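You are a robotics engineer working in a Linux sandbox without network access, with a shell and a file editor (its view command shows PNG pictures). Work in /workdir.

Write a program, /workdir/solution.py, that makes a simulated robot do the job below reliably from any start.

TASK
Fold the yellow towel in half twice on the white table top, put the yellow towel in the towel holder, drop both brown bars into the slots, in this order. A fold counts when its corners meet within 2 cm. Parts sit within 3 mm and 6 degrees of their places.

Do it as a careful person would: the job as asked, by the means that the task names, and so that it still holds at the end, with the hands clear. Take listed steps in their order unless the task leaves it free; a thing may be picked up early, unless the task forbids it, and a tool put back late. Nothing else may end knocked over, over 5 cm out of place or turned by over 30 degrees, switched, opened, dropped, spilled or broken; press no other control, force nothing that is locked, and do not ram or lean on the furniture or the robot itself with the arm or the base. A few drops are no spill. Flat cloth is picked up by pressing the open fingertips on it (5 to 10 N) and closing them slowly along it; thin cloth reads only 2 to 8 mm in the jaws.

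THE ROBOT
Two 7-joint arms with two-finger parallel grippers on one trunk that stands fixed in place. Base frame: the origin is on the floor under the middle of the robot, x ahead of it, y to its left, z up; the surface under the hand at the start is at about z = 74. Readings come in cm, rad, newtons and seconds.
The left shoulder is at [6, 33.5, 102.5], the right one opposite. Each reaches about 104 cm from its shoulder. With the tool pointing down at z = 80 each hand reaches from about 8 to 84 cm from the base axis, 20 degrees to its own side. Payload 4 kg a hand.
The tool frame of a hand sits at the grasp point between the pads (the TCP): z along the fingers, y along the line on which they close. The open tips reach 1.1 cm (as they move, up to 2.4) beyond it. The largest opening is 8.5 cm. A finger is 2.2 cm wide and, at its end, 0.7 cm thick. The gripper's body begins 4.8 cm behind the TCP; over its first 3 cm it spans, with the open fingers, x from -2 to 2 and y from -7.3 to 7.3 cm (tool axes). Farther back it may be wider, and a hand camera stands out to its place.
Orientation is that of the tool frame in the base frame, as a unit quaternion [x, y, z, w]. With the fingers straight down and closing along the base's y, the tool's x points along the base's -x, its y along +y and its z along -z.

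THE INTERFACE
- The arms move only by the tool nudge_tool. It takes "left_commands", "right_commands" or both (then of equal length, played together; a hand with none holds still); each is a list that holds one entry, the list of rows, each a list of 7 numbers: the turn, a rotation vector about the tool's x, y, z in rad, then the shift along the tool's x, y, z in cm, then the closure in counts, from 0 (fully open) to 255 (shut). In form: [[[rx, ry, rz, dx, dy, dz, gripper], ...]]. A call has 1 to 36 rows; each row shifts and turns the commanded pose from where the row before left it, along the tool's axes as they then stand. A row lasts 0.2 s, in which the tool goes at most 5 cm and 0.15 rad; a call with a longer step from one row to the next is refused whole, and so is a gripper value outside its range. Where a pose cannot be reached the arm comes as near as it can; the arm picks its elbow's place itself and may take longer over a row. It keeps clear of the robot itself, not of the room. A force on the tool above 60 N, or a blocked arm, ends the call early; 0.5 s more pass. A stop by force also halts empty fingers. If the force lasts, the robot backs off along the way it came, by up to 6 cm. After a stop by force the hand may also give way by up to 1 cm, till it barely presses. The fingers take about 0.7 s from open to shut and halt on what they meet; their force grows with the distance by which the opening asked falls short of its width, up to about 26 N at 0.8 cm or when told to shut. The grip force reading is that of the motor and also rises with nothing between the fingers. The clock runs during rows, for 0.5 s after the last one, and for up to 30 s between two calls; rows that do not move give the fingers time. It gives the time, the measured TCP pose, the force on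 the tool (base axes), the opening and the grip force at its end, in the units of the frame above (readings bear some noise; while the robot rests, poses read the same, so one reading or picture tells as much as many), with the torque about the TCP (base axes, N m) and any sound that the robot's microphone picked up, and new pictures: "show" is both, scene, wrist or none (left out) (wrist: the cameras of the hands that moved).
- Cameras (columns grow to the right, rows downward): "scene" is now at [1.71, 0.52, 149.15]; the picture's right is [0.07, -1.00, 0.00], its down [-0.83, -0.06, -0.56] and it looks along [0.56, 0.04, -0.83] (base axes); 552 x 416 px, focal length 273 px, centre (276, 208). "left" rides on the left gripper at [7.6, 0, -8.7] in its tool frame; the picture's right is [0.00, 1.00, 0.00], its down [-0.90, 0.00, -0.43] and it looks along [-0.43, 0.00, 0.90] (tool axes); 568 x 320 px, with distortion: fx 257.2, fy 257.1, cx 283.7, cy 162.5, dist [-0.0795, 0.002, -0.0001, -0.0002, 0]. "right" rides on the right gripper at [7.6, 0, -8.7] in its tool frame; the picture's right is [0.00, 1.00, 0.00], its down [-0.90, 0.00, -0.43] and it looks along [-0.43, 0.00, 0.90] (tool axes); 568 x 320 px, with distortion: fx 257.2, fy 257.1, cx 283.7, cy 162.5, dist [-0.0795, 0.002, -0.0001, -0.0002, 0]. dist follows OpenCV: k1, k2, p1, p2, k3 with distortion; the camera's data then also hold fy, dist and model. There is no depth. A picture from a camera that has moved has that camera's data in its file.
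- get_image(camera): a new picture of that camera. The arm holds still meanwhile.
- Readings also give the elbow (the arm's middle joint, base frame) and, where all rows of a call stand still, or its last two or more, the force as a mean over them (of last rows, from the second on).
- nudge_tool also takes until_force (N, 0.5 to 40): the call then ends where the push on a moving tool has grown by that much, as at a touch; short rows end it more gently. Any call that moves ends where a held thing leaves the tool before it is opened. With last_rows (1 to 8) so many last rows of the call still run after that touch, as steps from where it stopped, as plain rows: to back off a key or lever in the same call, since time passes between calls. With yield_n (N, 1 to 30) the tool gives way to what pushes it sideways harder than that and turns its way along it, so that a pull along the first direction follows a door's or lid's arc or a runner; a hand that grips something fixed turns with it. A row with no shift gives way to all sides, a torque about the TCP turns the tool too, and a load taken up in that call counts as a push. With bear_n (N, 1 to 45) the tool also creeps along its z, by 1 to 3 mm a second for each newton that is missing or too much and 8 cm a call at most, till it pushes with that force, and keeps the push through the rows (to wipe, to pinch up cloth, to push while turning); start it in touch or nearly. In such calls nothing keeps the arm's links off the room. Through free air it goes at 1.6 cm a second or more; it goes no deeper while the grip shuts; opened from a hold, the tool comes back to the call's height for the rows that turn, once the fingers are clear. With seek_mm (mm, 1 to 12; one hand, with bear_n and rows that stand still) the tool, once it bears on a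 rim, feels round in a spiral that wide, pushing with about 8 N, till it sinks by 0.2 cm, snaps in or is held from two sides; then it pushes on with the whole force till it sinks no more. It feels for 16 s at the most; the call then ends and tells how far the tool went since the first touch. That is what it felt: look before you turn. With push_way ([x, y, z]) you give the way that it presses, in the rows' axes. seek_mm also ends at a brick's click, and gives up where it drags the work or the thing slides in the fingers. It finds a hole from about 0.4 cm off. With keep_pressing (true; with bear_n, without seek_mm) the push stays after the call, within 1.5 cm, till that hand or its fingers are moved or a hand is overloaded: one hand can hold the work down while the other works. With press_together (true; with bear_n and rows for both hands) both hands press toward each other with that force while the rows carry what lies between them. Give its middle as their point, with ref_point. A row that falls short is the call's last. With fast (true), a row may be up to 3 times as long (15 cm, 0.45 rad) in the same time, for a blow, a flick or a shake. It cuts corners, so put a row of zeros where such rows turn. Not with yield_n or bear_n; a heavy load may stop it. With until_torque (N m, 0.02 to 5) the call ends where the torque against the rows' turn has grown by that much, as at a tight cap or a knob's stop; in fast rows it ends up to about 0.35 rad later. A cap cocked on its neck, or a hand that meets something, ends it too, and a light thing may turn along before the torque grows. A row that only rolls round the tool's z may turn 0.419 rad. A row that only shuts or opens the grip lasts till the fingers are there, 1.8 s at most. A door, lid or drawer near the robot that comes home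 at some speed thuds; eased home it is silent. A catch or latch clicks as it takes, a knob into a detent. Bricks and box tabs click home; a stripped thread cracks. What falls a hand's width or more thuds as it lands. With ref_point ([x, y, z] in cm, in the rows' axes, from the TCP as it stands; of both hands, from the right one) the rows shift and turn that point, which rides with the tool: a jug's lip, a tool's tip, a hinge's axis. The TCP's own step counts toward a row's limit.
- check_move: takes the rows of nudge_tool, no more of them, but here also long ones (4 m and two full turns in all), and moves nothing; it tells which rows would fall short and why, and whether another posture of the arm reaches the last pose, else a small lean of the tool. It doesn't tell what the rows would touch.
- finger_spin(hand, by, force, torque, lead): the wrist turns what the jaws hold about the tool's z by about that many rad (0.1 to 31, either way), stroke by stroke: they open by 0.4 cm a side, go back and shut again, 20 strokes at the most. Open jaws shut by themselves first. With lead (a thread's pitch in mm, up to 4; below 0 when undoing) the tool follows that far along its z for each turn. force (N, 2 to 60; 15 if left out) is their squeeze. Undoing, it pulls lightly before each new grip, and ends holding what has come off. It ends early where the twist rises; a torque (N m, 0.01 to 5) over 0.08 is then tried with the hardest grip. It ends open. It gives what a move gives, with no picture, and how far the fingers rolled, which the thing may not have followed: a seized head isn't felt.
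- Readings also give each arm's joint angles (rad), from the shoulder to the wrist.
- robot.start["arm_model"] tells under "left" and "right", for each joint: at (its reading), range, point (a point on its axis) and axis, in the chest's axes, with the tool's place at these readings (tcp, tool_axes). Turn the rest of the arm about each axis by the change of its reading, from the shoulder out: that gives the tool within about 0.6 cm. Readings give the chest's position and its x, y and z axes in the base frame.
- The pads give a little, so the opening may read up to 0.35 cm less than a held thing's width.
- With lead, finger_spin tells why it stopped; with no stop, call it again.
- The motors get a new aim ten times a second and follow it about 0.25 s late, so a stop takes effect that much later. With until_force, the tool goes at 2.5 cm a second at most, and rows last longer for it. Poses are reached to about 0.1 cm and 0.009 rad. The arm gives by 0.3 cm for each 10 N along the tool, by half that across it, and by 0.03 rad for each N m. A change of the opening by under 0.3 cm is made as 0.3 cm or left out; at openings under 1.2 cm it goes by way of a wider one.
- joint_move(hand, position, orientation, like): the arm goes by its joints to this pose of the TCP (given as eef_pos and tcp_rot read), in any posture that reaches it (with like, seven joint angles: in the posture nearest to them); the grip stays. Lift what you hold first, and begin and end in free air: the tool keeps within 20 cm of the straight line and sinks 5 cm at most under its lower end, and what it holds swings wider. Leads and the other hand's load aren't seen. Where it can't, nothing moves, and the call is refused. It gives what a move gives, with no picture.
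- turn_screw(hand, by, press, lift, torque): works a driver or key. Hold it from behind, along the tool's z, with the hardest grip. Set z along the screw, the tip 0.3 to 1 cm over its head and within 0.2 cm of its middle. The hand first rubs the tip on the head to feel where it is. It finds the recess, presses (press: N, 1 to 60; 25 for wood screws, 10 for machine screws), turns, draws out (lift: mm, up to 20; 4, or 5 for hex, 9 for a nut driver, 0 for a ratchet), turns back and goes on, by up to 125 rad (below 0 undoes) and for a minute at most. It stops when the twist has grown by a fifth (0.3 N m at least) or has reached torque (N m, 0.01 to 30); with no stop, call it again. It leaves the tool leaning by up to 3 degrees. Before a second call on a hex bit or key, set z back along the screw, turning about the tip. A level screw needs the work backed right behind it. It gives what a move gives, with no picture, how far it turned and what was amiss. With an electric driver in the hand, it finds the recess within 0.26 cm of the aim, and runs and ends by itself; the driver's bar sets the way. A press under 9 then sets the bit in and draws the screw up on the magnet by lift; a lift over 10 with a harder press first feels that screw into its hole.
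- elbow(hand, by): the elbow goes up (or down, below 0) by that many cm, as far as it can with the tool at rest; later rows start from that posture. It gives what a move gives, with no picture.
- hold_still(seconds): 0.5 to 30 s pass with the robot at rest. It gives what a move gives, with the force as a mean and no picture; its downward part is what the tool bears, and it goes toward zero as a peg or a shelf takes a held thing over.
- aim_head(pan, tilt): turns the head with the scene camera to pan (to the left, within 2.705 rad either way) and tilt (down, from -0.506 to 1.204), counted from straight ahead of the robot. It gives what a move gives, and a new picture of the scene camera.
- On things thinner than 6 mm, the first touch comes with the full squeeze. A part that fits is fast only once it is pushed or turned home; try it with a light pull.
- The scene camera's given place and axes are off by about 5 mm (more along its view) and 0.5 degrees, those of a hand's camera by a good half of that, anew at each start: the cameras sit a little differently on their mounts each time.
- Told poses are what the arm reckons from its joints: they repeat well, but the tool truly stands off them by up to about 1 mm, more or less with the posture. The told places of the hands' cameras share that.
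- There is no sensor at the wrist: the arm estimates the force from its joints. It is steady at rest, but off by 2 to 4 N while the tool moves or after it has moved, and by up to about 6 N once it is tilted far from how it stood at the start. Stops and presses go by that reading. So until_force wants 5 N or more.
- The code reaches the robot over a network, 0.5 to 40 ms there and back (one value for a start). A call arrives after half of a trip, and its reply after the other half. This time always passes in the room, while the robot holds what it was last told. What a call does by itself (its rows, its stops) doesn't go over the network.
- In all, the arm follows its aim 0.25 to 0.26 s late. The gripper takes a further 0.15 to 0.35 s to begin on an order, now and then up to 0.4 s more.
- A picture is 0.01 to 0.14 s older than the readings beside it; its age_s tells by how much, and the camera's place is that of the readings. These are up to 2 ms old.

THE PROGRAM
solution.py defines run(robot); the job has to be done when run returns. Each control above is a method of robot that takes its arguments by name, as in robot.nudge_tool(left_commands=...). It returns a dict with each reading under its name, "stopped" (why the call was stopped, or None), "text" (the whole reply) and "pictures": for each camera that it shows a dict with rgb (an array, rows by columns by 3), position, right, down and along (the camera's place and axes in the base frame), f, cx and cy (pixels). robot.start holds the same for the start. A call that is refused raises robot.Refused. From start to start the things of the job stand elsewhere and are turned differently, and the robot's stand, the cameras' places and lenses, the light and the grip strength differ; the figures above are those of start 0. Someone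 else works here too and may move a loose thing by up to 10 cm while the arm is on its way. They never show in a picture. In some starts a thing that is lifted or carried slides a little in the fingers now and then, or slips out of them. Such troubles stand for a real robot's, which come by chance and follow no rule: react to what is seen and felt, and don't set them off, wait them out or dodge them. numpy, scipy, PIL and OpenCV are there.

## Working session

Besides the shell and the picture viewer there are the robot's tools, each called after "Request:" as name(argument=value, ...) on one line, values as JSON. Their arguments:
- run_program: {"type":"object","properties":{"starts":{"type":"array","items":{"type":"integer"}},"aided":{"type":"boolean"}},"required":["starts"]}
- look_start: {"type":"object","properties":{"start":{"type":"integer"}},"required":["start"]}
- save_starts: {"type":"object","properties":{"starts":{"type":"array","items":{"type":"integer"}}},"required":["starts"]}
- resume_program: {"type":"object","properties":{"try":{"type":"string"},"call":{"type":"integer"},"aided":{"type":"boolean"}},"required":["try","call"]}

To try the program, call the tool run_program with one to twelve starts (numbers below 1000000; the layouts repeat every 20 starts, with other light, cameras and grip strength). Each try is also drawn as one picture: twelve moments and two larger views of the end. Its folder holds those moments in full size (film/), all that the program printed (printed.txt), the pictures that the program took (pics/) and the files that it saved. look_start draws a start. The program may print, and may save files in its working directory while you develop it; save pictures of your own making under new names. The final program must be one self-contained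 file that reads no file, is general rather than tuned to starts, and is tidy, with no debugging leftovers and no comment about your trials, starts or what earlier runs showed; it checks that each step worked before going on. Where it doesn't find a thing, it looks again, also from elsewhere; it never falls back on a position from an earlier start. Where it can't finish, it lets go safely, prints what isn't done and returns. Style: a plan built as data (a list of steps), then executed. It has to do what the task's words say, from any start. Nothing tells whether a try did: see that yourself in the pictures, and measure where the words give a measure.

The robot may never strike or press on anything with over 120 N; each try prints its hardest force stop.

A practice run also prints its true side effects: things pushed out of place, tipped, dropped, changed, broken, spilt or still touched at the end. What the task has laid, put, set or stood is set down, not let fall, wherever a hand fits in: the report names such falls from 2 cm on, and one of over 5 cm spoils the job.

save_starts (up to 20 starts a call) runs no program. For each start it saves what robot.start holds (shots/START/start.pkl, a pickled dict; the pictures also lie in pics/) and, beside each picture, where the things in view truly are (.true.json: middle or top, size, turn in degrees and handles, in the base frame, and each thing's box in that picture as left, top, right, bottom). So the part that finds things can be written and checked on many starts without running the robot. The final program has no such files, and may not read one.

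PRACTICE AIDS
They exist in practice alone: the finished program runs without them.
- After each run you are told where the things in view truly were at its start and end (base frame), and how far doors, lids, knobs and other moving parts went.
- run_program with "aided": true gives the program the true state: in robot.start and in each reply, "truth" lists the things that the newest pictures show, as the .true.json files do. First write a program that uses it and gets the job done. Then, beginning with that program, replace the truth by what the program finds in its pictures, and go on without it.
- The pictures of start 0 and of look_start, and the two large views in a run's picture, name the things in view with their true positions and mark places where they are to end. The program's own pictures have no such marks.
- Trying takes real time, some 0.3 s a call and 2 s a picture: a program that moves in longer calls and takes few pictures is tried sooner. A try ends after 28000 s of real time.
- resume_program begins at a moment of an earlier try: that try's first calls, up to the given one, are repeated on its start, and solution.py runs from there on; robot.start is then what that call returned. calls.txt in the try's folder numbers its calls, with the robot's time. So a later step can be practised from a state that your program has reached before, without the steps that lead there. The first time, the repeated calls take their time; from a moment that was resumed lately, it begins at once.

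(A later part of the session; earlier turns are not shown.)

Request:
run_program(starts=[0,5,7,3,1,14,12,6,10,15,11,19], aided=true)

```text
start 0: the program ran to its end; ended at 158 s after 53 calls; force stops 0; side effects: none; picture: runs/011_start0/film.png
truly, at the start (base frame, cm): yellow towel middle [60.0, -1.5, 74.1], its own corners [[74.6, 19.3, 74.1], [45.4, 19.3, 74.1], [45.4, -22.1, 74.1], [74.7, -22.4, 74.1]], 99% lying open; white table top top [73.5, -21.5, 74.0], turned 90.0 degrees; towel holder top [59.0, 35.5, 74.8], turned 90.0 degrees; holder bar middle [58.5, -27.9, 75.0], turned -179.0 degrees; holder bar middle [60.3, -37.7, 75.0], turned 179.0 degrees; towel holder middle [59.0, 35.5, 77.0], turned -90.0 degrees; teal mailer left inner wall middle [53.5, -43.8, 74.1], turned to 0.0 degrees (shut 90.0, open 0.0); teal mailer left wall top middle [53.5, -46.7, 74.1], turned to 0.0 degrees (shut 90.0, open 0.0); teal mailer left outer wall middle [53.5, -49.7, 74.1], turned to -0.0 degrees (shut 90.0, open 0.0); teal mailer left front ear middle [45.6, -50.4, 74.1], turned to -0.0 degrees (shut 90.0, open 0.0); teal mailer left back ear middle [61.4, -50.4, 74.1], turned to 0.0 degrees (shut 90.0, open 0.0); teal mailer left lid wing middle [69.6, -51.6, 74.1], turned to 0.0 degrees (shut 90.0, open 0.0)
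truly, at the end (base frame, cm): yellow towel middle [57.2, 37.5, 76.3], its own corners [[49.7, 42.7, 80.4], [53.9, 42.2, 74.9], [73.4, 39.6, 74.9], [56.0, 42.6, 74.9]], 26% lying open; white table top top [73.5, -21.5, 74.0], turned 90.0 degrees; towel holder top [59.0, 35.5, 74.8], turned 90.0 degrees; holder bar middle [58.5, -27.9, 75.0], turned -179.0 degrees; holder bar middle [60.3, -37.7, 75.0], turned 179.0 degrees; towel holder middle [59.0, 35.5, 77.0], turned -90.0 degrees; teal mailer left inner wall middle [53.5, -43.8, 74.1], turned to 0.0 degrees (shut 90.0, open 0.0); teal mailer left wall top middle [53.5, -46.7, 74.1], turned to 0.0 degrees (shut 90.0, open 0.0)
truly, parts that move: teal mailer left inner wall turns from 90 (shut) to 0 (open) degrees: 0 at the start, 0 to 0 on the way, 0 at the end; teal mailer left wall top turns from 90 (shut) to 0 (open) degrees: 0 at the start, 0 to 0 on the way, 0 at the end; teal mailer left outer wall turns from 90 (shut) to 0 (open) degrees: -0 at the start, -0 to -0 on the way, -0 at the end; teal mailer left front ear turns from 90 (shut) to 0 (open) degrees: -0 at the start, -0 to -0 on the way, -0 at the end; teal mailer left back ear turns from 90 (shut) to 0 (open) degrees: 0 at the start, 0 to 0 on the way, 0 at the end; teal mailer left lid wing turns from 90 (shut) to 0 (open) degrees: 0 at the start, 0 to 0 on the way, 0 at the end

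start 5: the program ran to its end; ended at 144 s after 53 calls; force stops 0; side effects: none; picture: runs/011_start5/film.png
truly, at the start (base frame, cm): yellow towel middle [50.0, 3.5, 74.1], its own corners [[64.7, 24.3, 74.1], [35.4, 24.3, 74.1], [35.3, -17.1, 74.1], [64.6, -17.4, 74.1]], 99% lying open; white table top top [63.5, -16.5, 74.0], turned 90.0 degrees; towel holder top [49.0, 40.5, 74.8], turned 90.0 degrees; holder bar middle [42.3, -20.3, 75.0], turned -175.0 degrees; holder bar middle [54.1, -27.4, 75.0], turned -167.0 degrees; towel holder middle [49.0, 40.5, 77.0], turned -90.0 degrees
truly, at the end (base frame, cm): yellow towel middle [49.0, 42.8, 75.7], its own corners [[40.8, 48.0, 75.3], [38.8, 49.1, 74.9], [36.7, 48.6, 74.9], [42.0, 49.4, 75.3]], 25% lying open; white table top top [63.5, -16.5, 74.0], turned 90.0 degrees; towel holder top [49.0, 40.5, 74.8], turned 90.0 degrees; holder bar middle [42.3, -20.3, 75.0], turned -175.0 degrees; holder bar middle [54.1, -27.4, 75.0], turned -167.0 degrees; towel holder middle [49.0, 40.5, 77.0], turned -90.0 degrees; teal mailer left inner wall middle [43.5, -38.8, 74.1], turned to 0.0 degrees (shut 90.0, open 0.0); teal mailer left wall top middle [43.5, -41.8, 74.1], turned to 0.0 degrees (shut 90.0, open 0.0)
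truly, parts that move: teal mailer left inner wall turns from 90 (shut) to 0 (open) degrees: 0 at the start, 0 to 0 on the way, 0 at the end; teal mailer left wall top turns from 90 (shut) to 0 (open) degrees: 0 at the start, 0 to 0 on the way, 0 at the end; teal mailer left outer wall turns from 90 (shut) to 0 (open) degrees: -0 at the start, -0 to -0 on the way, -0 at the end; teal mailer left front ear turns from 90 (shut) to 0 (open) degrees: -0 at the start, -0 to -0 on the way, -0 at the end; teal mailer left back ear turns from 90 (shut) to 0 (open) degrees: 0 at the start, 0 to 0 on the way, 0 at the end; teal mailer left lid wing turns from 90 (shut) to 0 (open) degrees: 0 at the start, 0 to 0 on the way, 0 at the end

start 7: the program crashed; ended at 15 s after 11 calls; force stops 0; side effects: none; picture: runs/011_start7/film.png
truly, at the start (base frame, cm): yellow towel middle [53.7, -10.5, 74.1], its own corners [[68.9, 9.9, 74.1], [39.7, 10.7, 74.1], [38.4, -30.7, 74.1], [67.7, -31.8, 74.1]], 100% lying open; white table top top [68.5, -31.5, 74.0], turned 90.0 degrees; towel holder top [54.0, 25.5, 74.8], turned 90.0 degrees; holder bar middle [57.7, -40.4, 75.0], turned -177.0 degrees; holder bar middle [55.8, -47.4, 75.0], turned -11.0 degrees; teal mailer left inner wall middle [48.5, -53.8, 74.1], turned to 0.0 degrees (shut 90.0, open 0.0); towel holder middle [54.0, 25.5, 77.0], turned -90.0 degrees; teal mailer left wall top middle [48.5, -56.7, 74.1], turned to 0.0 degrees (shut 90.0, open 0.0); teal mailer left outer wall middle [48.5, -59.7, 74.1], turned to -0.0 degrees (shut 90.0, open 0.0); teal mailer left back ear middle [56.4, -60.4, 74.1], turned to 0.0 degrees (shut 90.0, open 0.0); teal mailer left front ear middle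 [40.6, -60.4, 74.1], turned to -0.0 degrees (shut 90.0, open 0.0); teal mailer left lid wing middle [64.6, -61.6, 74.1], turned to 0.0 degrees (shut 90.0, open 0.0); teal mailer back wall middle [56.6, -71.0, 74.1], turned to -0.0 degrees (shut 90.0, open 0.0); teal mailer middle [48.5, -71.0, 74.1], turned -90.0 degrees; teal mailer lid middle [64.5, -71.0, 74.1], turned to -0.0 degrees (shut 90.0, open 0.0); teal mailer front wall middle [40.5, -71.0, 74.1], turned to 0.0 degrees (shut 90.0, open 0.0)
truly, at the end (base frame, cm): yellow towel middle [53.7, -10.5, 74.1], its own corners [[68.9, 9.9, 74.1], [39.7, 10.7, 74.1], [38.4, -30.7, 74.1], [67.7, -31.8, 74.1]], 100% lying open; white table top top [68.5, -31.5, 74.0], turned 90.0 degrees; towel holder top [54.0, 25.5, 74.8], turned 90.0 degrees; holder bar middle [57.7, -40.4, 75.0], turned -177.0 degrees; holder bar middle [55.8, -47.4, 75.0], turned -11.0 degrees; towel holder middle [54.0, 25.5, 77.0], turned -90.0 degrees; teal mailer left inner wall middle [48.5, -53.8, 74.1], turned to 0.0 degrees (shut 90.0, open 0.0); teal mailer left wall top middle [48.5, -56.7, 74.1], turned to 0.0 degrees (shut 90.0, open 0.0); teal mailer left outer wall middle [48.5, -59.7, 74.1], turned to -0.0 degrees (shut 90.0, open 0.0); teal mailer left back ear middle [56.4, -60.4, 74.1], turned to 0.0 degrees (shut 90.0, open 0.0); teal mailer left front ear middle [40.6, -60.4, 74.1], turned to -0.0 degrees (shut 90.0, open 0.0); teal mailer left lid wing middle [64.6, -61.6, 74.1], turned to 0.0 degrees (shut 90.0, open 0.0)
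truly, parts that move: teal mailer left inner wall turns from 90 (shut) to 0 (open) degrees: 0 at the start, 0 to 0 on the way, 0 at the end; teal mailer left wall top turns from 90 (shut) to 0 (open) degrees: 0 at the start, 0 to 0 on the way, 0 at the end; teal mailer left outer wall turns from 90 (shut) to 0 (open) degrees: -0 at the start, -0 to -0 on the way, -0 at the end; teal mailer left back ear turns from 90 (shut) to 0 (open) degrees: 0 at the start, 0 to 0 on the way, 0 at the end; teal mailer left front ear turns from 90 (shut) to 0 (open) degrees: -0 at the start, -0 to -0 on the way, -0 at the end; teal mailer left lid wing turns from 90 (shut) to 0 (open) degrees: 0 at the start, 0 to 0 on the way, 0 at the end; teal mailer back wall turns from 90 (shut) to 0 (open) degrees: -0 at the start, -0 to -0 on the way, -0 at the end; teal mailer lid turns from 90 (shut) to 0 (open) degrees: -0 at the start, -0 to -0 on the way, -0 at the end
Traceback (most recent call last):
  File "solution.py", line 310, in run
    lay4(b,m,ang,98,W+D(0)*8.6,np.pi/2,S,D(0),19.1,74,0.7,3.5,'F1 '); hold(b,{h:[G(1.8),G(3.5)] for h in S}); rise(b,S,'F1 ',3.5,'none')
    ~~~~^^^^^^^^^^^^^^^^^^^^^^^^^^^^^^^^^^^^^^^^^^^^^^^^^^^^^^^^^^^^
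  File "solution.py", line 271, in lay4
    swing(b,c,ang,P[0][0],ang1,S,zc,t0,d,parts); rep(b,tag+'over',S)
    ~~~~~^^^^^^^^^^^^^^^^^^^^^^^^^^^^^^^^^^^^^^
  File "solution.py", line 262, in swing
    go(b,[grip(c+(c1-c)*u,ang+(ang1-ang)*u,S,zc,tilt*u,d) for u in (k+e(lin(16//parts+2)))/parts])
    ~~^^^^^^^^^^^^^^^^^^^^^^^^^^^^^^^^^^^^^^^^^^^^^^^^^^^^^^^^^^^^^^^^^^^^^^^^^^^^^^^^^^^^^^^^^^^^
  File "solution.py", line 116, in go
    b.path(W,**kw)
    ~~~~~~^^^^^^^^
  File "solution.py", line 42, in path
    s.last=s.r.nudge_tool(**a,**kw)
           ~~~~~~~~~~~~~~^^^^^^^^^^
Refused: row 1 steps farther than a row can; nothing moved

start 3: the program ran to its end; ended at 165 s after 53 calls; force stops 0; side effects: none; picture: runs/011_start3/film.png
truly, at the start (base frame, cm): yellow towel middle [60.8, 4.1, 74.1], its own corners [[71.4, 27.3, 74.1], [42.6, 21.9, 74.1], [50.2, -18.8, 74.1], [79.0, -13.7, 74.1]], 100% lying open; white table top top [68.5, -16.5, 74.0], turned 90.0 degrees; towel holder top [54.0, 40.5, 74.8], turned 90.0 degrees; holder bar middle [55.6, -23.9, 75.0], turned 179.0 degrees; holder bar middle [51.8, -32.0, 75.0], turned 176.0 degrees; towel holder middle [54.0, 40.5, 77.0], turned -90.0 degrees; teal mailer left inner wall middle [48.5, -38.8, 74.1], turned to 0.0 degrees (shut 90.0, open 0.0); teal mailer left wall top middle [48.5, -41.7, 74.1], turned to 0.0 degrees (shut 90.0, open 0.0); teal mailer left outer wall middle [48.5, -44.7, 74.1], turned to -0.0 degrees (shut 90.0, open 0.0); teal mailer left front ear middle [40.6, -45.4, 74.1], turned to -0.0 degrees (shut 90.0, open 0.0)
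truly, at the end (base frame, cm): yellow towel middle [41.6, 7.0, 75.2], its own corners [[33.9, 14.1, 74.4], [39.5, 2.8, 74.2], [47.9, 10.8, 74.1], [33.4, 16.3, 74.5]], 24% lying open; white table top top [68.5, -16.5, 74.0], turned 90.0 degrees; towel holder top [54.0, 40.3, 74.8], turned 90.0 degrees; holder bar middle [55.6, -23.9, 75.0], turned 179.0 degrees; holder bar middle [51.8, -32.0, 75.0], turned 176.0 degrees; towel holder middle [54.0, 40.3, 77.0], turned -90.0 degrees; teal mailer left inner wall middle [48.5, -38.8, 74.1], turned to 0.0 degrees (shut 90.0, open 0.0); teal mailer left wall top middle [48.5, -41.7, 74.1], turned to 0.0 degrees (shut 90.0, open 0.0)
truly, parts that move: teal mailer left inner wall turns from 90 (shut) to 0 (open) degrees: 0 at the start, 0 to 0 on the way, 0 at the end; teal mailer left wall top turns from 90 (shut) to 0 (open) degrees: 0 at the start, 0 to 0 on the way, 0 at the end; teal mailer left outer wall turns from 90 (shut) to 0 (open) degrees: -0 at the start, -0 to -0 on the way, -0 at the end; teal mailer left front ear turns from 90 (shut) to 0 (open) degrees: -0 at the start, -0 to -0 on the way, -0 at the end; teal mailer left back ear turns from 90 (shut) to 0 (open) degrees: 0 at the start, 0 to 0 on the way, 0 at the end; teal mailer left lid wing turns from 90 (shut) to 0 (open) degrees: 0 at the start, 0 to 0 on the way, 0 at the end

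start 1: the program ran to its end; ended at 149 s after 54 calls; force stops 0; side effects: none; picture: runs/011_start1/film.png
truly, at the start (base frame, cm): yellow towel middle [43.3, -4.2, 74.1], its own corners [[56.6, 17.5, 74.1], [27.4, 15.6, 74.1], [30.0, -25.7, 74.1], [59.2, -24.1, 74.1]], 100% lying open; white table top top [53.5, -26.5, 74.0], turned 90.0 degrees; towel holder top [39.0, 30.5, 74.8], turned 90.0 degrees; holder bar middle [51.8, -33.0, 75.0], turned 176.0 degrees; holder bar middle [38.9, -39.4, 75.0], turned 176.0 degrees; towel holder middle [39.0, 30.5, 77.0], turned -90.0 degrees; teal mailer left lid wing middle [49.6, -56.6, 74.1], turned to 0.0 degrees (shut 90.0, open 0.0); teal mailer left back ear middle [41.4, -55.4, 74.1], turned to 0.0 degrees (shut 90.0, open 0.0); teal mailer left inner wall middle [33.5, -48.8, 74.1], turned to 0.0 degrees (shut 90.0, open 0.0); teal mailer left wall top middle [33.5, -51.8, 74.1], turned to 0.0 degrees (shut 90.0, open 0.0); teal mailer left outer wall middle [33.5, -54.7, 74.1], turned to -0.0 degrees (shut 90.0, open 0.0); teal mailer lid middle [49.5, -66.0, 74.1], turned to -0.0 degrees (shut 90.0, open 0.0); teal mailer tuck flap middle [57.0, -66.0, 74.1], turned to -0.0 degrees (shut 90.0, open 0.0); leaflet middle [75.4, -66.0, 87.3], turned -90.0 degrees; teal mailer back wall middle [41.6, -66.0, 74.1], turned to -0.0 degrees (shut 90.0, open 0.0); teal mailer left front ear middle [25.6, -55.4, 74.1], turned to -0.0 degrees (shut 90.0, open 0.0)
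truly, at the end (base frame, cm): yellow towel middle [38.9, 32.0, 75.3], its own corners [[29.3, 38.6, 75.4], [28.6, 38.4, 74.9], [28.9, 38.6, 75.0], [29.2, 38.8, 75.2]], 24% lying open; white table top top [53.5, -26.5, 74.0], turned 90.0 degrees; towel holder top [39.0, 30.5, 74.8], turned 90.0 degrees; holder bar middle [51.8, -33.0, 75.0], turned 176.0 degrees; holder bar middle [38.9, -39.4, 75.0], turned 176.0 degrees; towel holder middle [39.0, 30.5, 77.0], turned -90.0 degrees; teal mailer left inner wall middle [33.5, -48.8, 74.1], turned to 0.0 degrees (shut 90.0, open 0.0)
truly, parts that move: teal mailer left lid wing turns from 90 (shut) to 0 (open) degrees: 0 at the start, 0 to 0 on the way, 0 at the end; teal mailer left back ear turns from 90 (shut) to 0 (open) degrees: 0 at the start, 0 to 0 on the way, 0 at the end; teal mailer left inner wall turns from 90 (shut) to 0 (open) degrees: 0 at the start, 0 to 0 on the way, 0 at the end; teal mailer left wall top turns from 90 (shut) to 0 (open) degrees: 0 at the start, 0 to 0 on the way, 0 at the end; teal mailer left outer wall turns from 90 (shut) to 0 (open) degrees: -0 at the start, -0 to -0 on the way, -0 at the end; teal mailer lid turns from 90 (shut) to 0 (open) degrees: -0 at the start, -0 to -0 on the way, -0 at the end; teal mailer tuck flap turns from 90 (shut) to 0 (open) degrees: -0 at the start, -0 to -0 on the way, -0 at the end; teal mailer back wall turns from 90 (shut) to 0 (open) degrees: -0 at the start, -0 to -0 on the way, -0 at the end

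start 14: the program ran to its end; ended at 151 s after 53 calls; force stops 0; side effects: none; picture: runs/011_start14/film.png
truly, at the start (base frame, cm): yellow towel middle [55.0, -1.2, 74.1], its own corners [[72.2, 17.6, 74.1], [43.1, 21.3, 74.1], [37.9, -19.8, 74.1], [66.9, -23.7, 74.1]], 100% lying open; white table top top [63.5, -21.5, 74.0], turned 90.0 degrees; towel holder top [49.0, 35.5, 74.8], turned 90.0 degrees; holder bar middle [47.3, -28.1, 75.0], turned -175.0 degrees; holder bar middle [59.0, -37.7, 75.0], turned 164.0 degrees; towel holder middle [49.0, 35.5, 77.0], turned -90.0 degrees; teal mailer left inner wall middle [43.5, -43.8, 74.1], turned to 0.0 degrees (shut 90.0, open 0.0); teal mailer left wall top middle [43.5, -46.7, 74.1], turned to 0.0 degrees (shut 90.0, open 0.0)
truly, at the end (base frame, cm): yellow towel middle [51.5, 39.3, 76.4], its own corners [[40.3, 43.8, 75.0], [40.9, 44.6, 74.9], [55.8, 43.1, 75.1], [50.8, 43.6, 76.0]], 22% lying open; white table top top [63.5, -21.5, 74.0], turned 90.0 degrees; towel holder top [49.0, 35.5, 74.8], turned 90.0 degrees; holder bar middle [47.3, -28.1, 75.0], turned -175.0 degrees; holder bar middle [59.0, -37.7, 75.0], turned 164.0 degrees; towel holder middle [49.0, 35.5, 77.0], turned -90.0 degrees; teal mailer left inner wall middle [43.5, -43.8, 74.1], turned to 0.0 degrees (shut 90.0, open 0.0); teal mailer left wall top middle [43.5, -46.7, 74.1], turned to 0.0 degrees (shut 90.0, open 0.0)
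truly, parts that move: teal mailer left inner wall turns from 90 (shut) to 0 (open) degrees: 0 at the start, 0 to 0 on the way, 0 at the end; teal mailer left wall top turns from 90 (shut) to 0 (open) degrees: 0 at the start, 0 to 0 on the way, 0 at the end; teal mailer left outer wall turns from 90 (shut) to 0 (open) degrees: -0 at the start, -0 to -0 on the way, -0 at the end; teal mailer left back ear turns from 90 (shut) to 0 (open) degrees: 0 at the start, 0 to 0 on the way, 0 at the end; teal mailer left front ear turns from 90 (shut) to 0 (open) degrees: -0 at the start, -0 to -0 on the way, -0 at the end; teal mailer left lid wing turns from 90 (shut) to 0 (open) degrees: 0 at the start, 0 to 0 on the way, 0 at the end

start 12: the program ran to its end; ended at 158 s after 53 calls; force stops 0; side effects: none; picture: runs/011_start12/film.png
truly, at the start (base frame, cm): yellow towel middle [55.0, 3.5, 74.1], its own corners [[69.7, 24.3, 74.1], [40.4, 24.3, 74.1], [40.3, -17.1, 74.1], [69.6, -17.4, 74.1]], 99% lying open; white table top top [68.5, -16.5, 74.0], turned 90.0 degrees; towel holder top [54.0, 40.5, 74.8], turned 90.0 degrees; holder bar middle [62.2, -23.7, 75.0], turned 174.0 degrees; holder bar middle [50.9, -30.8, 75.0], turned 169.0 degrees; towel holder middle [54.0, 40.5, 77.0], turned -90.0 degrees; teal mailer left inner wall middle [48.5, -38.8, 74.1], turned to 0.0 degrees (shut 90.0, open 0.0); teal mailer left wall top middle [48.5, -41.8, 74.1], turned to 0.0 degrees (shut 90.0, open 0.0); teal mailer left outer wall middle [48.5, -44.7, 74.1], turned to -0.0 degrees (shut 90.0, open 0.0); teal mailer left back ear middle [56.4, -45.4, 74.1], turned to 0.0 degrees (shut 90.0, open 0.0); teal mailer left front ear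 middle [40.6, -45.4, 74.1], turned to -0.0 degrees (shut 90.0, open 0.0); teal mailer left lid wing middle [64.6, -46.6, 74.1], turned to 0.0 degrees (shut 90.0, open 0.0)
truly, at the end (base frame, cm): yellow towel middle [53.3, 44.6, 75.7], its own corners [[43.4, 50.7, 75.2], [45.4, 49.4, 74.9], [42.3, 49.9, 74.9], [43.6, 50.6, 75.1]], 22% lying open; white table top top [68.5, -16.5, 74.0], turned 90.0 degrees; towel holder top [54.0, 40.4, 74.8], turned 90.0 degrees; holder bar middle [62.2, -23.7, 75.0], turned 174.0 degrees; holder bar middle [50.9, -30.8, 75.0], turned 169.0 degrees; towel holder middle [54.0, 40.4, 77.0], turned -90.0 degrees; teal mailer left inner wall middle [48.5, -38.8, 74.1], turned to 0.0 degrees (shut 90.0, open 0.0); teal mailer left wall top middle [48.5, -41.8, 74.1], turned to 0.0 degrees (shut 90.0, open 0.0)
truly, parts that move: teal mailer left inner wall turns from 90 (shut) to 0 (open) degrees: 0 at the start, 0 to 0 on the way, 0 at the end; teal mailer left wall top turns from 90 (shut) to 0 (open) degrees: 0 at the start, 0 to 0 on the way, 0 at the end; teal mailer left outer wall turns from 90 (shut) to 0 (open) degrees: -0 at the start, -0 to -0 on the way, -0 at the end; teal mailer left back ear turns from 90 (shut) to 0 (open) degrees: 0 at the start, 0 to 0 on the way, 0 at the end; teal mailer left front ear turns from 90 (shut) to 0 (open) degrees: -0 at the start, -0 to -0 on the way, -0 at the end; teal mailer left lid wing turns from 90 (shut) to 0 (open) degrees: 0 at the start, 0 to 0 on the way, 0 at the end

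start 6: the program ran to its end; ended at 154 s after 53 calls; force stops 0; side effects: none; picture: runs/011_start6/film.png
truly, at the start (base frame, cm): yellow towel middle [50.0, -1.5, 74.1], its own corners [[64.6, 19.3, 74.1], [35.4, 19.3, 74.1], [35.4, -22.1, 74.1], [64.7, -22.4, 74.1]], 99% lying open; white table top top [63.5, -21.5, 74.0], turned 90.0 degrees; towel holder top [49.0, 35.5, 74.8], turned 90.0 degrees; holder bar middle [43.8, -25.8, 75.0], turned 174.0 degrees; holder bar middle [51.7, -37.3, 75.0], turned 157.0 degrees; towel holder middle [49.0, 35.5, 77.0], turned -90.0 degrees; teal mailer left inner wall middle [43.5, -43.8, 74.1], turned to 0.0 degrees (shut 90.0, open 0.0); teal mailer left wall top middle [43.5, -46.7, 74.1], turned to 0.0 degrees (shut 90.0, open 0.0); teal mailer left outer wall middle [43.5, -49.7, 74.1], turned to -0.0 degrees (shut 90.0, open 0.0); teal mailer left back ear middle [51.4, -50.4, 74.1], turned to 0.0 degrees (shut 90.0, open 0.0); teal mailer left lid wing middle [59.6, -51.6, 74.1], turned to 0.0 degrees (shut 90.0, open 0.0); teal mailer left front ear middle [35.6, -50.4, 74.1], turned to -0.0 degrees (shut 90.0, open 0.0)
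truly, at the end (base frame, cm): yellow towel middle [48.9, 38.8, 75.6], its own corners [[38.4, 43.7, 75.4], [38.8, 44.5, 74.9], [38.5, 44.8, 75.1], [39.9, 46.4, 75.9]], 23% lying open; white table top top [63.5, -21.5, 74.0], turned 90.0 degrees; towel holder top [49.0, 35.5, 74.8], turned 90.0 degrees; holder bar middle [43.8, -25.8, 75.0], turned 174.0 degrees; holder bar middle [51.7, -37.3, 75.0], turned 157.0 degrees; towel holder middle [49.0, 35.5, 77.0], turned -90.0 degrees; teal mailer left inner wall middle [43.5, -43.8, 74.1], turned to 0.0 degrees (shut 90.0, open 0.0); teal mailer left wall top middle [43.5, -46.7, 74.1], turned to 0.0 degrees (shut 90.0, open 0.0)
truly, parts that move: teal mailer left inner wall turns from 90 (shut) to 0 (open) degrees: 0 at the start, 0 to 0 on the way, 0 at the end; teal mailer left wall top turns from 90 (shut) to 0 (open) degrees: 0 at the start, 0 to 0 on the way, 0 at the end; teal mailer left outer wall turns from 90 (shut) to 0 (open) degrees: -0 at the start, -0 to -0 on the way, -0 at the end; teal mailer left back ear turns from 90 (shut) to 0 (open) degrees: 0 at the start, 0 to 0 on the way, 0 at the end; teal mailer left lid wing turns from 90 (shut) to 0 (open) degrees: 0 at the start, 0 to 0 on the way, 0 at the end; teal mailer left front ear turns from 90 (shut) to 0 (open) degrees: -0 at the start, -0 to -0 on the way, -0 at the end

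start 10: the program ran to its end; ended at 163 s after 53 calls; force stops 0; side effects: none; picture: runs/011_start10/film.png
truly, at the start (base frame, cm): yellow towel middle [49.3, -10.2, 74.1], its own corners [[62.6, 11.5, 74.1], [33.4, 9.6, 74.1], [36.0, -31.7, 74.1], [65.3, -30.1, 74.1]], 100% lying open; white table top top [63.5, -31.5, 74.0], turned 90.0 degrees; towel holder top [49.0, 25.5, 74.8], turned 90.0 degrees; holder bar middle [46.4, -37.8, 75.0], turned -172.0 degrees; holder bar middle [46.1, -45.5, 75.0], turned -175.0 degrees; towel holder middle [49.0, 25.5, 77.0], turned -90.0 degrees; teal mailer left inner wall middle [43.5, -53.8, 74.1], turned to 0.0 degrees (shut 90.0, open 0.0); teal mailer left wall top middle [43.5, -56.7, 74.1], turned to 0.0 degrees (shut 90.0, open 0.0); teal mailer left back ear middle [51.4, -60.4, 74.1], turned to 0.0 degrees (shut 90.0, open 0.0); teal mailer left outer wall middle [43.5, -59.7, 74.1], turned to -0.0 degrees (shut 90.0, open 0.0); teal mailer left lid wing middle [59.6, -61.6, 74.1], turned to 0.0 degrees (shut 90.0, open 0.0); teal mailer left front ear middle [35.6, -60.4, 74.1], turned to -0.0 degrees (shut 90.0, open 0.0)
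truly, at the end (base frame, cm): yellow towel middle [48.3, 34.6, 77.3], its own corners [[36.7, 36.6, 78.5], [38.1, 37.6, 79.7], [37.5, 37.2, 79.5], [37.8, 36.9, 79.9]], 16% lying open; white table top top [63.5, -31.5, 74.0], turned 90.0 degrees; towel holder top [49.0, 25.8, 74.8], turned 89.0 degrees; holder bar middle [46.4, -37.8, 75.0], turned -172.0 degrees; holder bar middle [46.1, -45.5, 75.0], turned -175.0 degrees; towel holder middle [49.0, 25.8, 77.0], turned -91.0 degrees; teal mailer left inner wall middle [43.5, -53.8, 74.1], turned to 0.0 degrees (shut 90.0, open 0.0); teal mailer left wall top middle [43.5, -56.7, 74.1], turned to 0.0 degrees (shut 90.0, open 0.0)
truly, parts that move: teal mailer left inner wall turns from 90 (shut) to 0 (open) degrees: 0 at the start, 0 to 0 on the way, 0 at the end; teal mailer left wall top turns from 90 (shut) to 0 (open) degrees: 0 at the start, 0 to 0 on the way, 0 at the end; teal mailer left back ear turns from 90 (shut) to 0 (open) degrees: 0 at the start, 0 to 0 on the way, 0 at the end; teal mailer left outer wall turns from 90 (shut) to 0 (open) degrees: -0 at the start, -0 to -0 on the way, -0 at the end; teal mailer left lid wing turns from 90 (shut) to 0 (open) degrees: 0 at the start, 0 to 0 on the way, 0 at the end; teal mailer left front ear turns from 90 (shut) to 0 (open) degrees: -0 at the start, -0 to -0 on the way, -0 at the end

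start 15: the program ran to its end; ended at 166 s after 53 calls; force stops 0; side effects: none; picture: runs/011_start15/film.png
truly, at the start (base frame, cm): yellow towel middle [53.8, 6.5, 74.1], its own corners [[68.4, 27.3, 74.1], [39.2, 27.3, 74.1], [39.2, -14.1, 74.1], [68.5, -14.4, 74.1]], 100% lying open; white table top top [63.5, -16.5, 74.0], turned 90.0 degrees; towel holder top [49.0, 40.5, 74.8], turned 90.0 degrees; holder bar middle [49.8, -19.5, 75.0], turned -179.0 degrees; holder bar middle [53.5, -28.3, 75.0], turned 12.0 degrees; towel holder middle [49.0, 40.5, 77.0], turned -90.0 degrees; teal mailer left inner wall middle [43.5, -38.8, 74.1], turned to 0.0 degrees (shut 90.0, open 0.0); teal mailer left wall top middle [43.5, -41.8, 74.1], turned to 0.0 degrees (shut 90.0, open 0.0)
truly, at the end (base frame, cm): yellow towel middle [50.8, 12.7, 74.9], its own corners [[41.4, 19.7, 74.3], [40.4, 17.6, 74.1], [41.7, 19.4, 74.1], [41.8, 19.6, 74.2]], 22% lying open; white table top top [63.5, -16.5, 74.0], turned 90.0 degrees; towel holder top [49.0, 39.5, 74.8], turned 91.0 degrees; holder bar middle [49.8, -19.5, 75.0], turned -179.0 degrees; holder bar middle [53.5, -28.3, 75.0], turned 12.0 degrees; towel holder middle [49.0, 39.5, 77.0], turned -89.0 degrees; teal mailer left inner wall middle [43.5, -38.8, 74.1], turned to 0.0 degrees (shut 90.0, open 0.0); teal mailer left wall top middle [43.5, -41.8, 74.1], turned to 0.0 degrees (shut 90.0, open 0.0)
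truly, parts that move: teal mailer left inner wall turns from 90 (shut) to 0 (open) degrees: 0 at the start, 0 to 0 on the way, 0 at the end; teal mailer left wall top turns from 90 (shut) to 0 (open) degrees: 0 at the start, 0 to 0 on the way, 0 at the end; teal mailer left outer wall turns from 90 (shut) to 0 (open) degrees: -0 at the start, -0 to -0 on the way, -0 at the end; teal mailer left back ear turns from 90 (shut) to 0 (open) degrees: 0 at the start, 0 to 0 on the way, 0 at the end; teal mailer left lid wing turns from 90 (shut) to 0 (open) degrees: 0 at the start, 0 to 0 on the way, 0 at the end

start 11: the program ran to its end; ended at 162 s after 53 calls; force stops 0; side effects: none; picture: runs/011_start11/film.png
truly, at the start (base frame, cm): yellow towel middle [55.0, -1.5, 74.1], its own corners [[69.6, 19.3, 74.1], [40.4, 19.3, 74.1], [40.4, -22.1, 74.1], [69.7, -22.4, 74.1]], 99% lying open; white table top top [68.5, -21.5, 74.0], turned 90.0 degrees; towel holder top [54.0, 35.5, 74.8], turned 90.0 degrees; holder bar middle [62.4, -27.2, 75.0], turned -172.0 degrees; holder bar middle [55.7, -37.3, 75.0], turned -10.0 degrees; teal mailer left inner wall middle [48.5, -43.8, 74.1], turned to 0.0 degrees (shut 90.0, open 0.0); teal mailer left wall top middle [48.5, -46.7, 74.1], turned to 0.0 degrees (shut 90.0, open 0.0); towel holder middle [54.0, 35.5, 77.0], turned -90.0 degrees; teal mailer left outer wall middle [48.5, -49.7, 74.1], turned to -0.0 degrees (shut 90.0, open 0.0); teal mailer left front ear middle [40.6, -50.4, 74.1], turned to -0.0 degrees (shut 90.0, open 0.0); teal mailer left back ear middle [56.4, -50.4, 74.1], turned to 0.0 degrees (shut 90.0, open 0.0); teal mailer left lid wing middle [64.6, -51.6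, 74.1], turned to 0.0 degrees (shut 90.0, open 0.0)
truly, at the end (base frame, cm): yellow towel middle [54.3, 37.2, 75.3], its own corners [[43.7, 42.8, 75.6], [45.2, 43.0, 74.9], [44.1, 44.5, 74.9], [44.8, 44.4, 75.4]], 25% lying open; white table top top [68.5, -21.5, 74.0], turned 90.0 degrees; towel holder top [54.0, 35.5, 74.8], turned 90.0 degrees; holder bar middle [62.4, -27.2, 75.0], turned -172.0 degrees; holder bar middle [55.7, -37.3, 75.0], turned -10.0 degrees; towel holder middle [54.0, 35.5, 77.0], turned -90.0 degrees; teal mailer left inner wall middle [48.5, -43.8, 74.1], turned to 0.0 degrees (shut 90.0, open 0.0); teal mailer left wall top middle [48.5, -46.7, 74.1], turned to 0.0 degrees (shut 90.0, open 0.0)
truly, parts that move: teal mailer left inner wall turns from 90 (shut) to 0 (open) degrees: 0 at the start, 0 to 0 on the way, 0 at the end; teal mailer left wall top turns from 90 (shut) to 0 (open) degrees: 0 at the start, 0 to 0 on the way, 0 at the end; teal mailer left outer wall turns from 90 (shut) to 0 (open) degrees: -0 at the start, -0 to -0 on the way, -0 at the end; teal mailer left front ear turns from 90 (shut) to 0 (open) degrees: -0 at the start, -0 to -0 on the way, -0 at the end; teal mailer left back ear turns from 90 (shut) to 0 (open) degrees: 0 at the start, 0 to 0 on the way, 0 at the end; teal mailer left lid wing turns from 90 (shut) to 0 (open) degrees: 0 at the start, 0 to 0 on the way, 0 at the end

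start 19: the program ran to its end; ended at 145 s after 53 calls; force stops 0; side effects: none; picture: runs/011_start19/film.png
truly, at the start (base frame, cm): yellow towel middle [51.5, -7.7, 74.1], its own corners [[64.4, 14.3, 74.1], [35.2, 11.8, 74.1], [38.6, -29.4, 74.1], [67.8, -27.3, 74.1]], 100% lying open; white table top top [68.5, -26.5, 74.0], turned 90.0 degrees; towel holder top [54.0, 30.5, 74.8], turned 90.0 degrees; holder bar middle [63.5, -36.1, 75.0], turned 171.0 degrees; holder bar middle [63.6, -43.4, 75.0], turned -178.0 degrees; teal mailer left inner wall middle [48.5, -48.8, 74.1], turned to 0.0 degrees (shut 90.0, open 0.0); teal mailer left wall top middle [48.5, -51.7, 74.1], turned to 0.0 degrees (shut 90.0, open 0.0); teal mailer left outer wall middle [48.5, -54.7, 74.1], turned to -0.0 degrees (shut 90.0, open 0.0); teal mailer left back ear middle [56.4, -55.4, 74.1], turned to 0.0 degrees (shut 90.0, open 0.0); teal mailer left lid wing middle [64.6, -56.6, 74.1], turned to 0.0 degrees (shut 90.0, open 0.0); teal mailer left front ear middle [40.6, -55.4, 74.1], turned to -0.0 degrees (shut 90.0, open 0.0); towel holder middle [54.0, 30.5, 77.0], turned -90.0 degrees; teal mailer back wall middle [56.6, -66.0, 74.1], turned to -0.0 degrees (shut 90.0, open 0.0); teal mailer middle [48.5, -66.0, 74.1], turned -90.0 degrees; teal mailer lid middle [64.5, -66.0, 74.1], turned to -0.0 degrees (shut 90.0, open 0.0); teal mailer front wall middle [40.5, -66.0, 74.1], turned to 0.0 degrees (shut 90.0, open 0.0)
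truly, at the end (base frame, cm): yellow towel middle [49.0, 34.1, 76.3], its own corners [[39.0, 32.9, 78.3], [41.0, 39.0, 75.0], [39.6, 36.6, 74.9], [39.6, 36.5, 75.0]], 20% lying open; white table top top [68.5, -26.5, 74.0], turned 90.0 degrees; towel holder top [54.0, 30.5, 74.8], turned 90.0 degrees; holder bar middle [63.5, -36.1, 75.0], turned 171.0 degrees; holder bar middle [63.6, -43.4, 75.0], turned -178.0 degrees; towel holder middle [54.0, 30.5, 77.0], turned -90.0 degrees; teal mailer left inner wall middle [48.5, -48.8, 74.1], turned to 0.0 degrees (shut 90.0, open 0.0); teal mailer left wall top middle [48.5, -51.7, 74.1], turned to 0.0 degrees (shut 90.0, open 0.0)
truly, parts that move: teal mailer left inner wall turns from 90 (shut) to 0 (open) degrees: 0 at the start, 0 to 0 on the way, 0 at the end; teal mailer left wall top turns from 90 (shut) to 0 (open) degrees: 0 at the start, 0 to 0 on the way, 0 at the end; teal mailer left outer wall turns from 90 (shut) to 0 (open) degrees: -0 at the start, -0 to -0 on the way, -0 at the end; teal mailer left back ear turns from 90 (shut) to 0 (open) degrees: 0 at the start, 0 to 0 on the way, 0 at the end; teal mailer left lid wing turns from 90 (shut) to 0 (open) degrees: 0 at the start, 0 to 0 on the way, 0 at the end; teal mailer left front ear turns from 90 (shut) to 0 (open) degrees: -0 at the start, -0 to -0 on the way, -0 at the end; teal mailer back wall turns from 90 (shut) to 0 (open) degrees: -0 at the start, -0 to -0 on the way, -0 at the end; teal mailer lid turns from 90 (shut) to 0 (open) degrees: -0 at the start, -0 to -0 on the way, -0 at the end
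```

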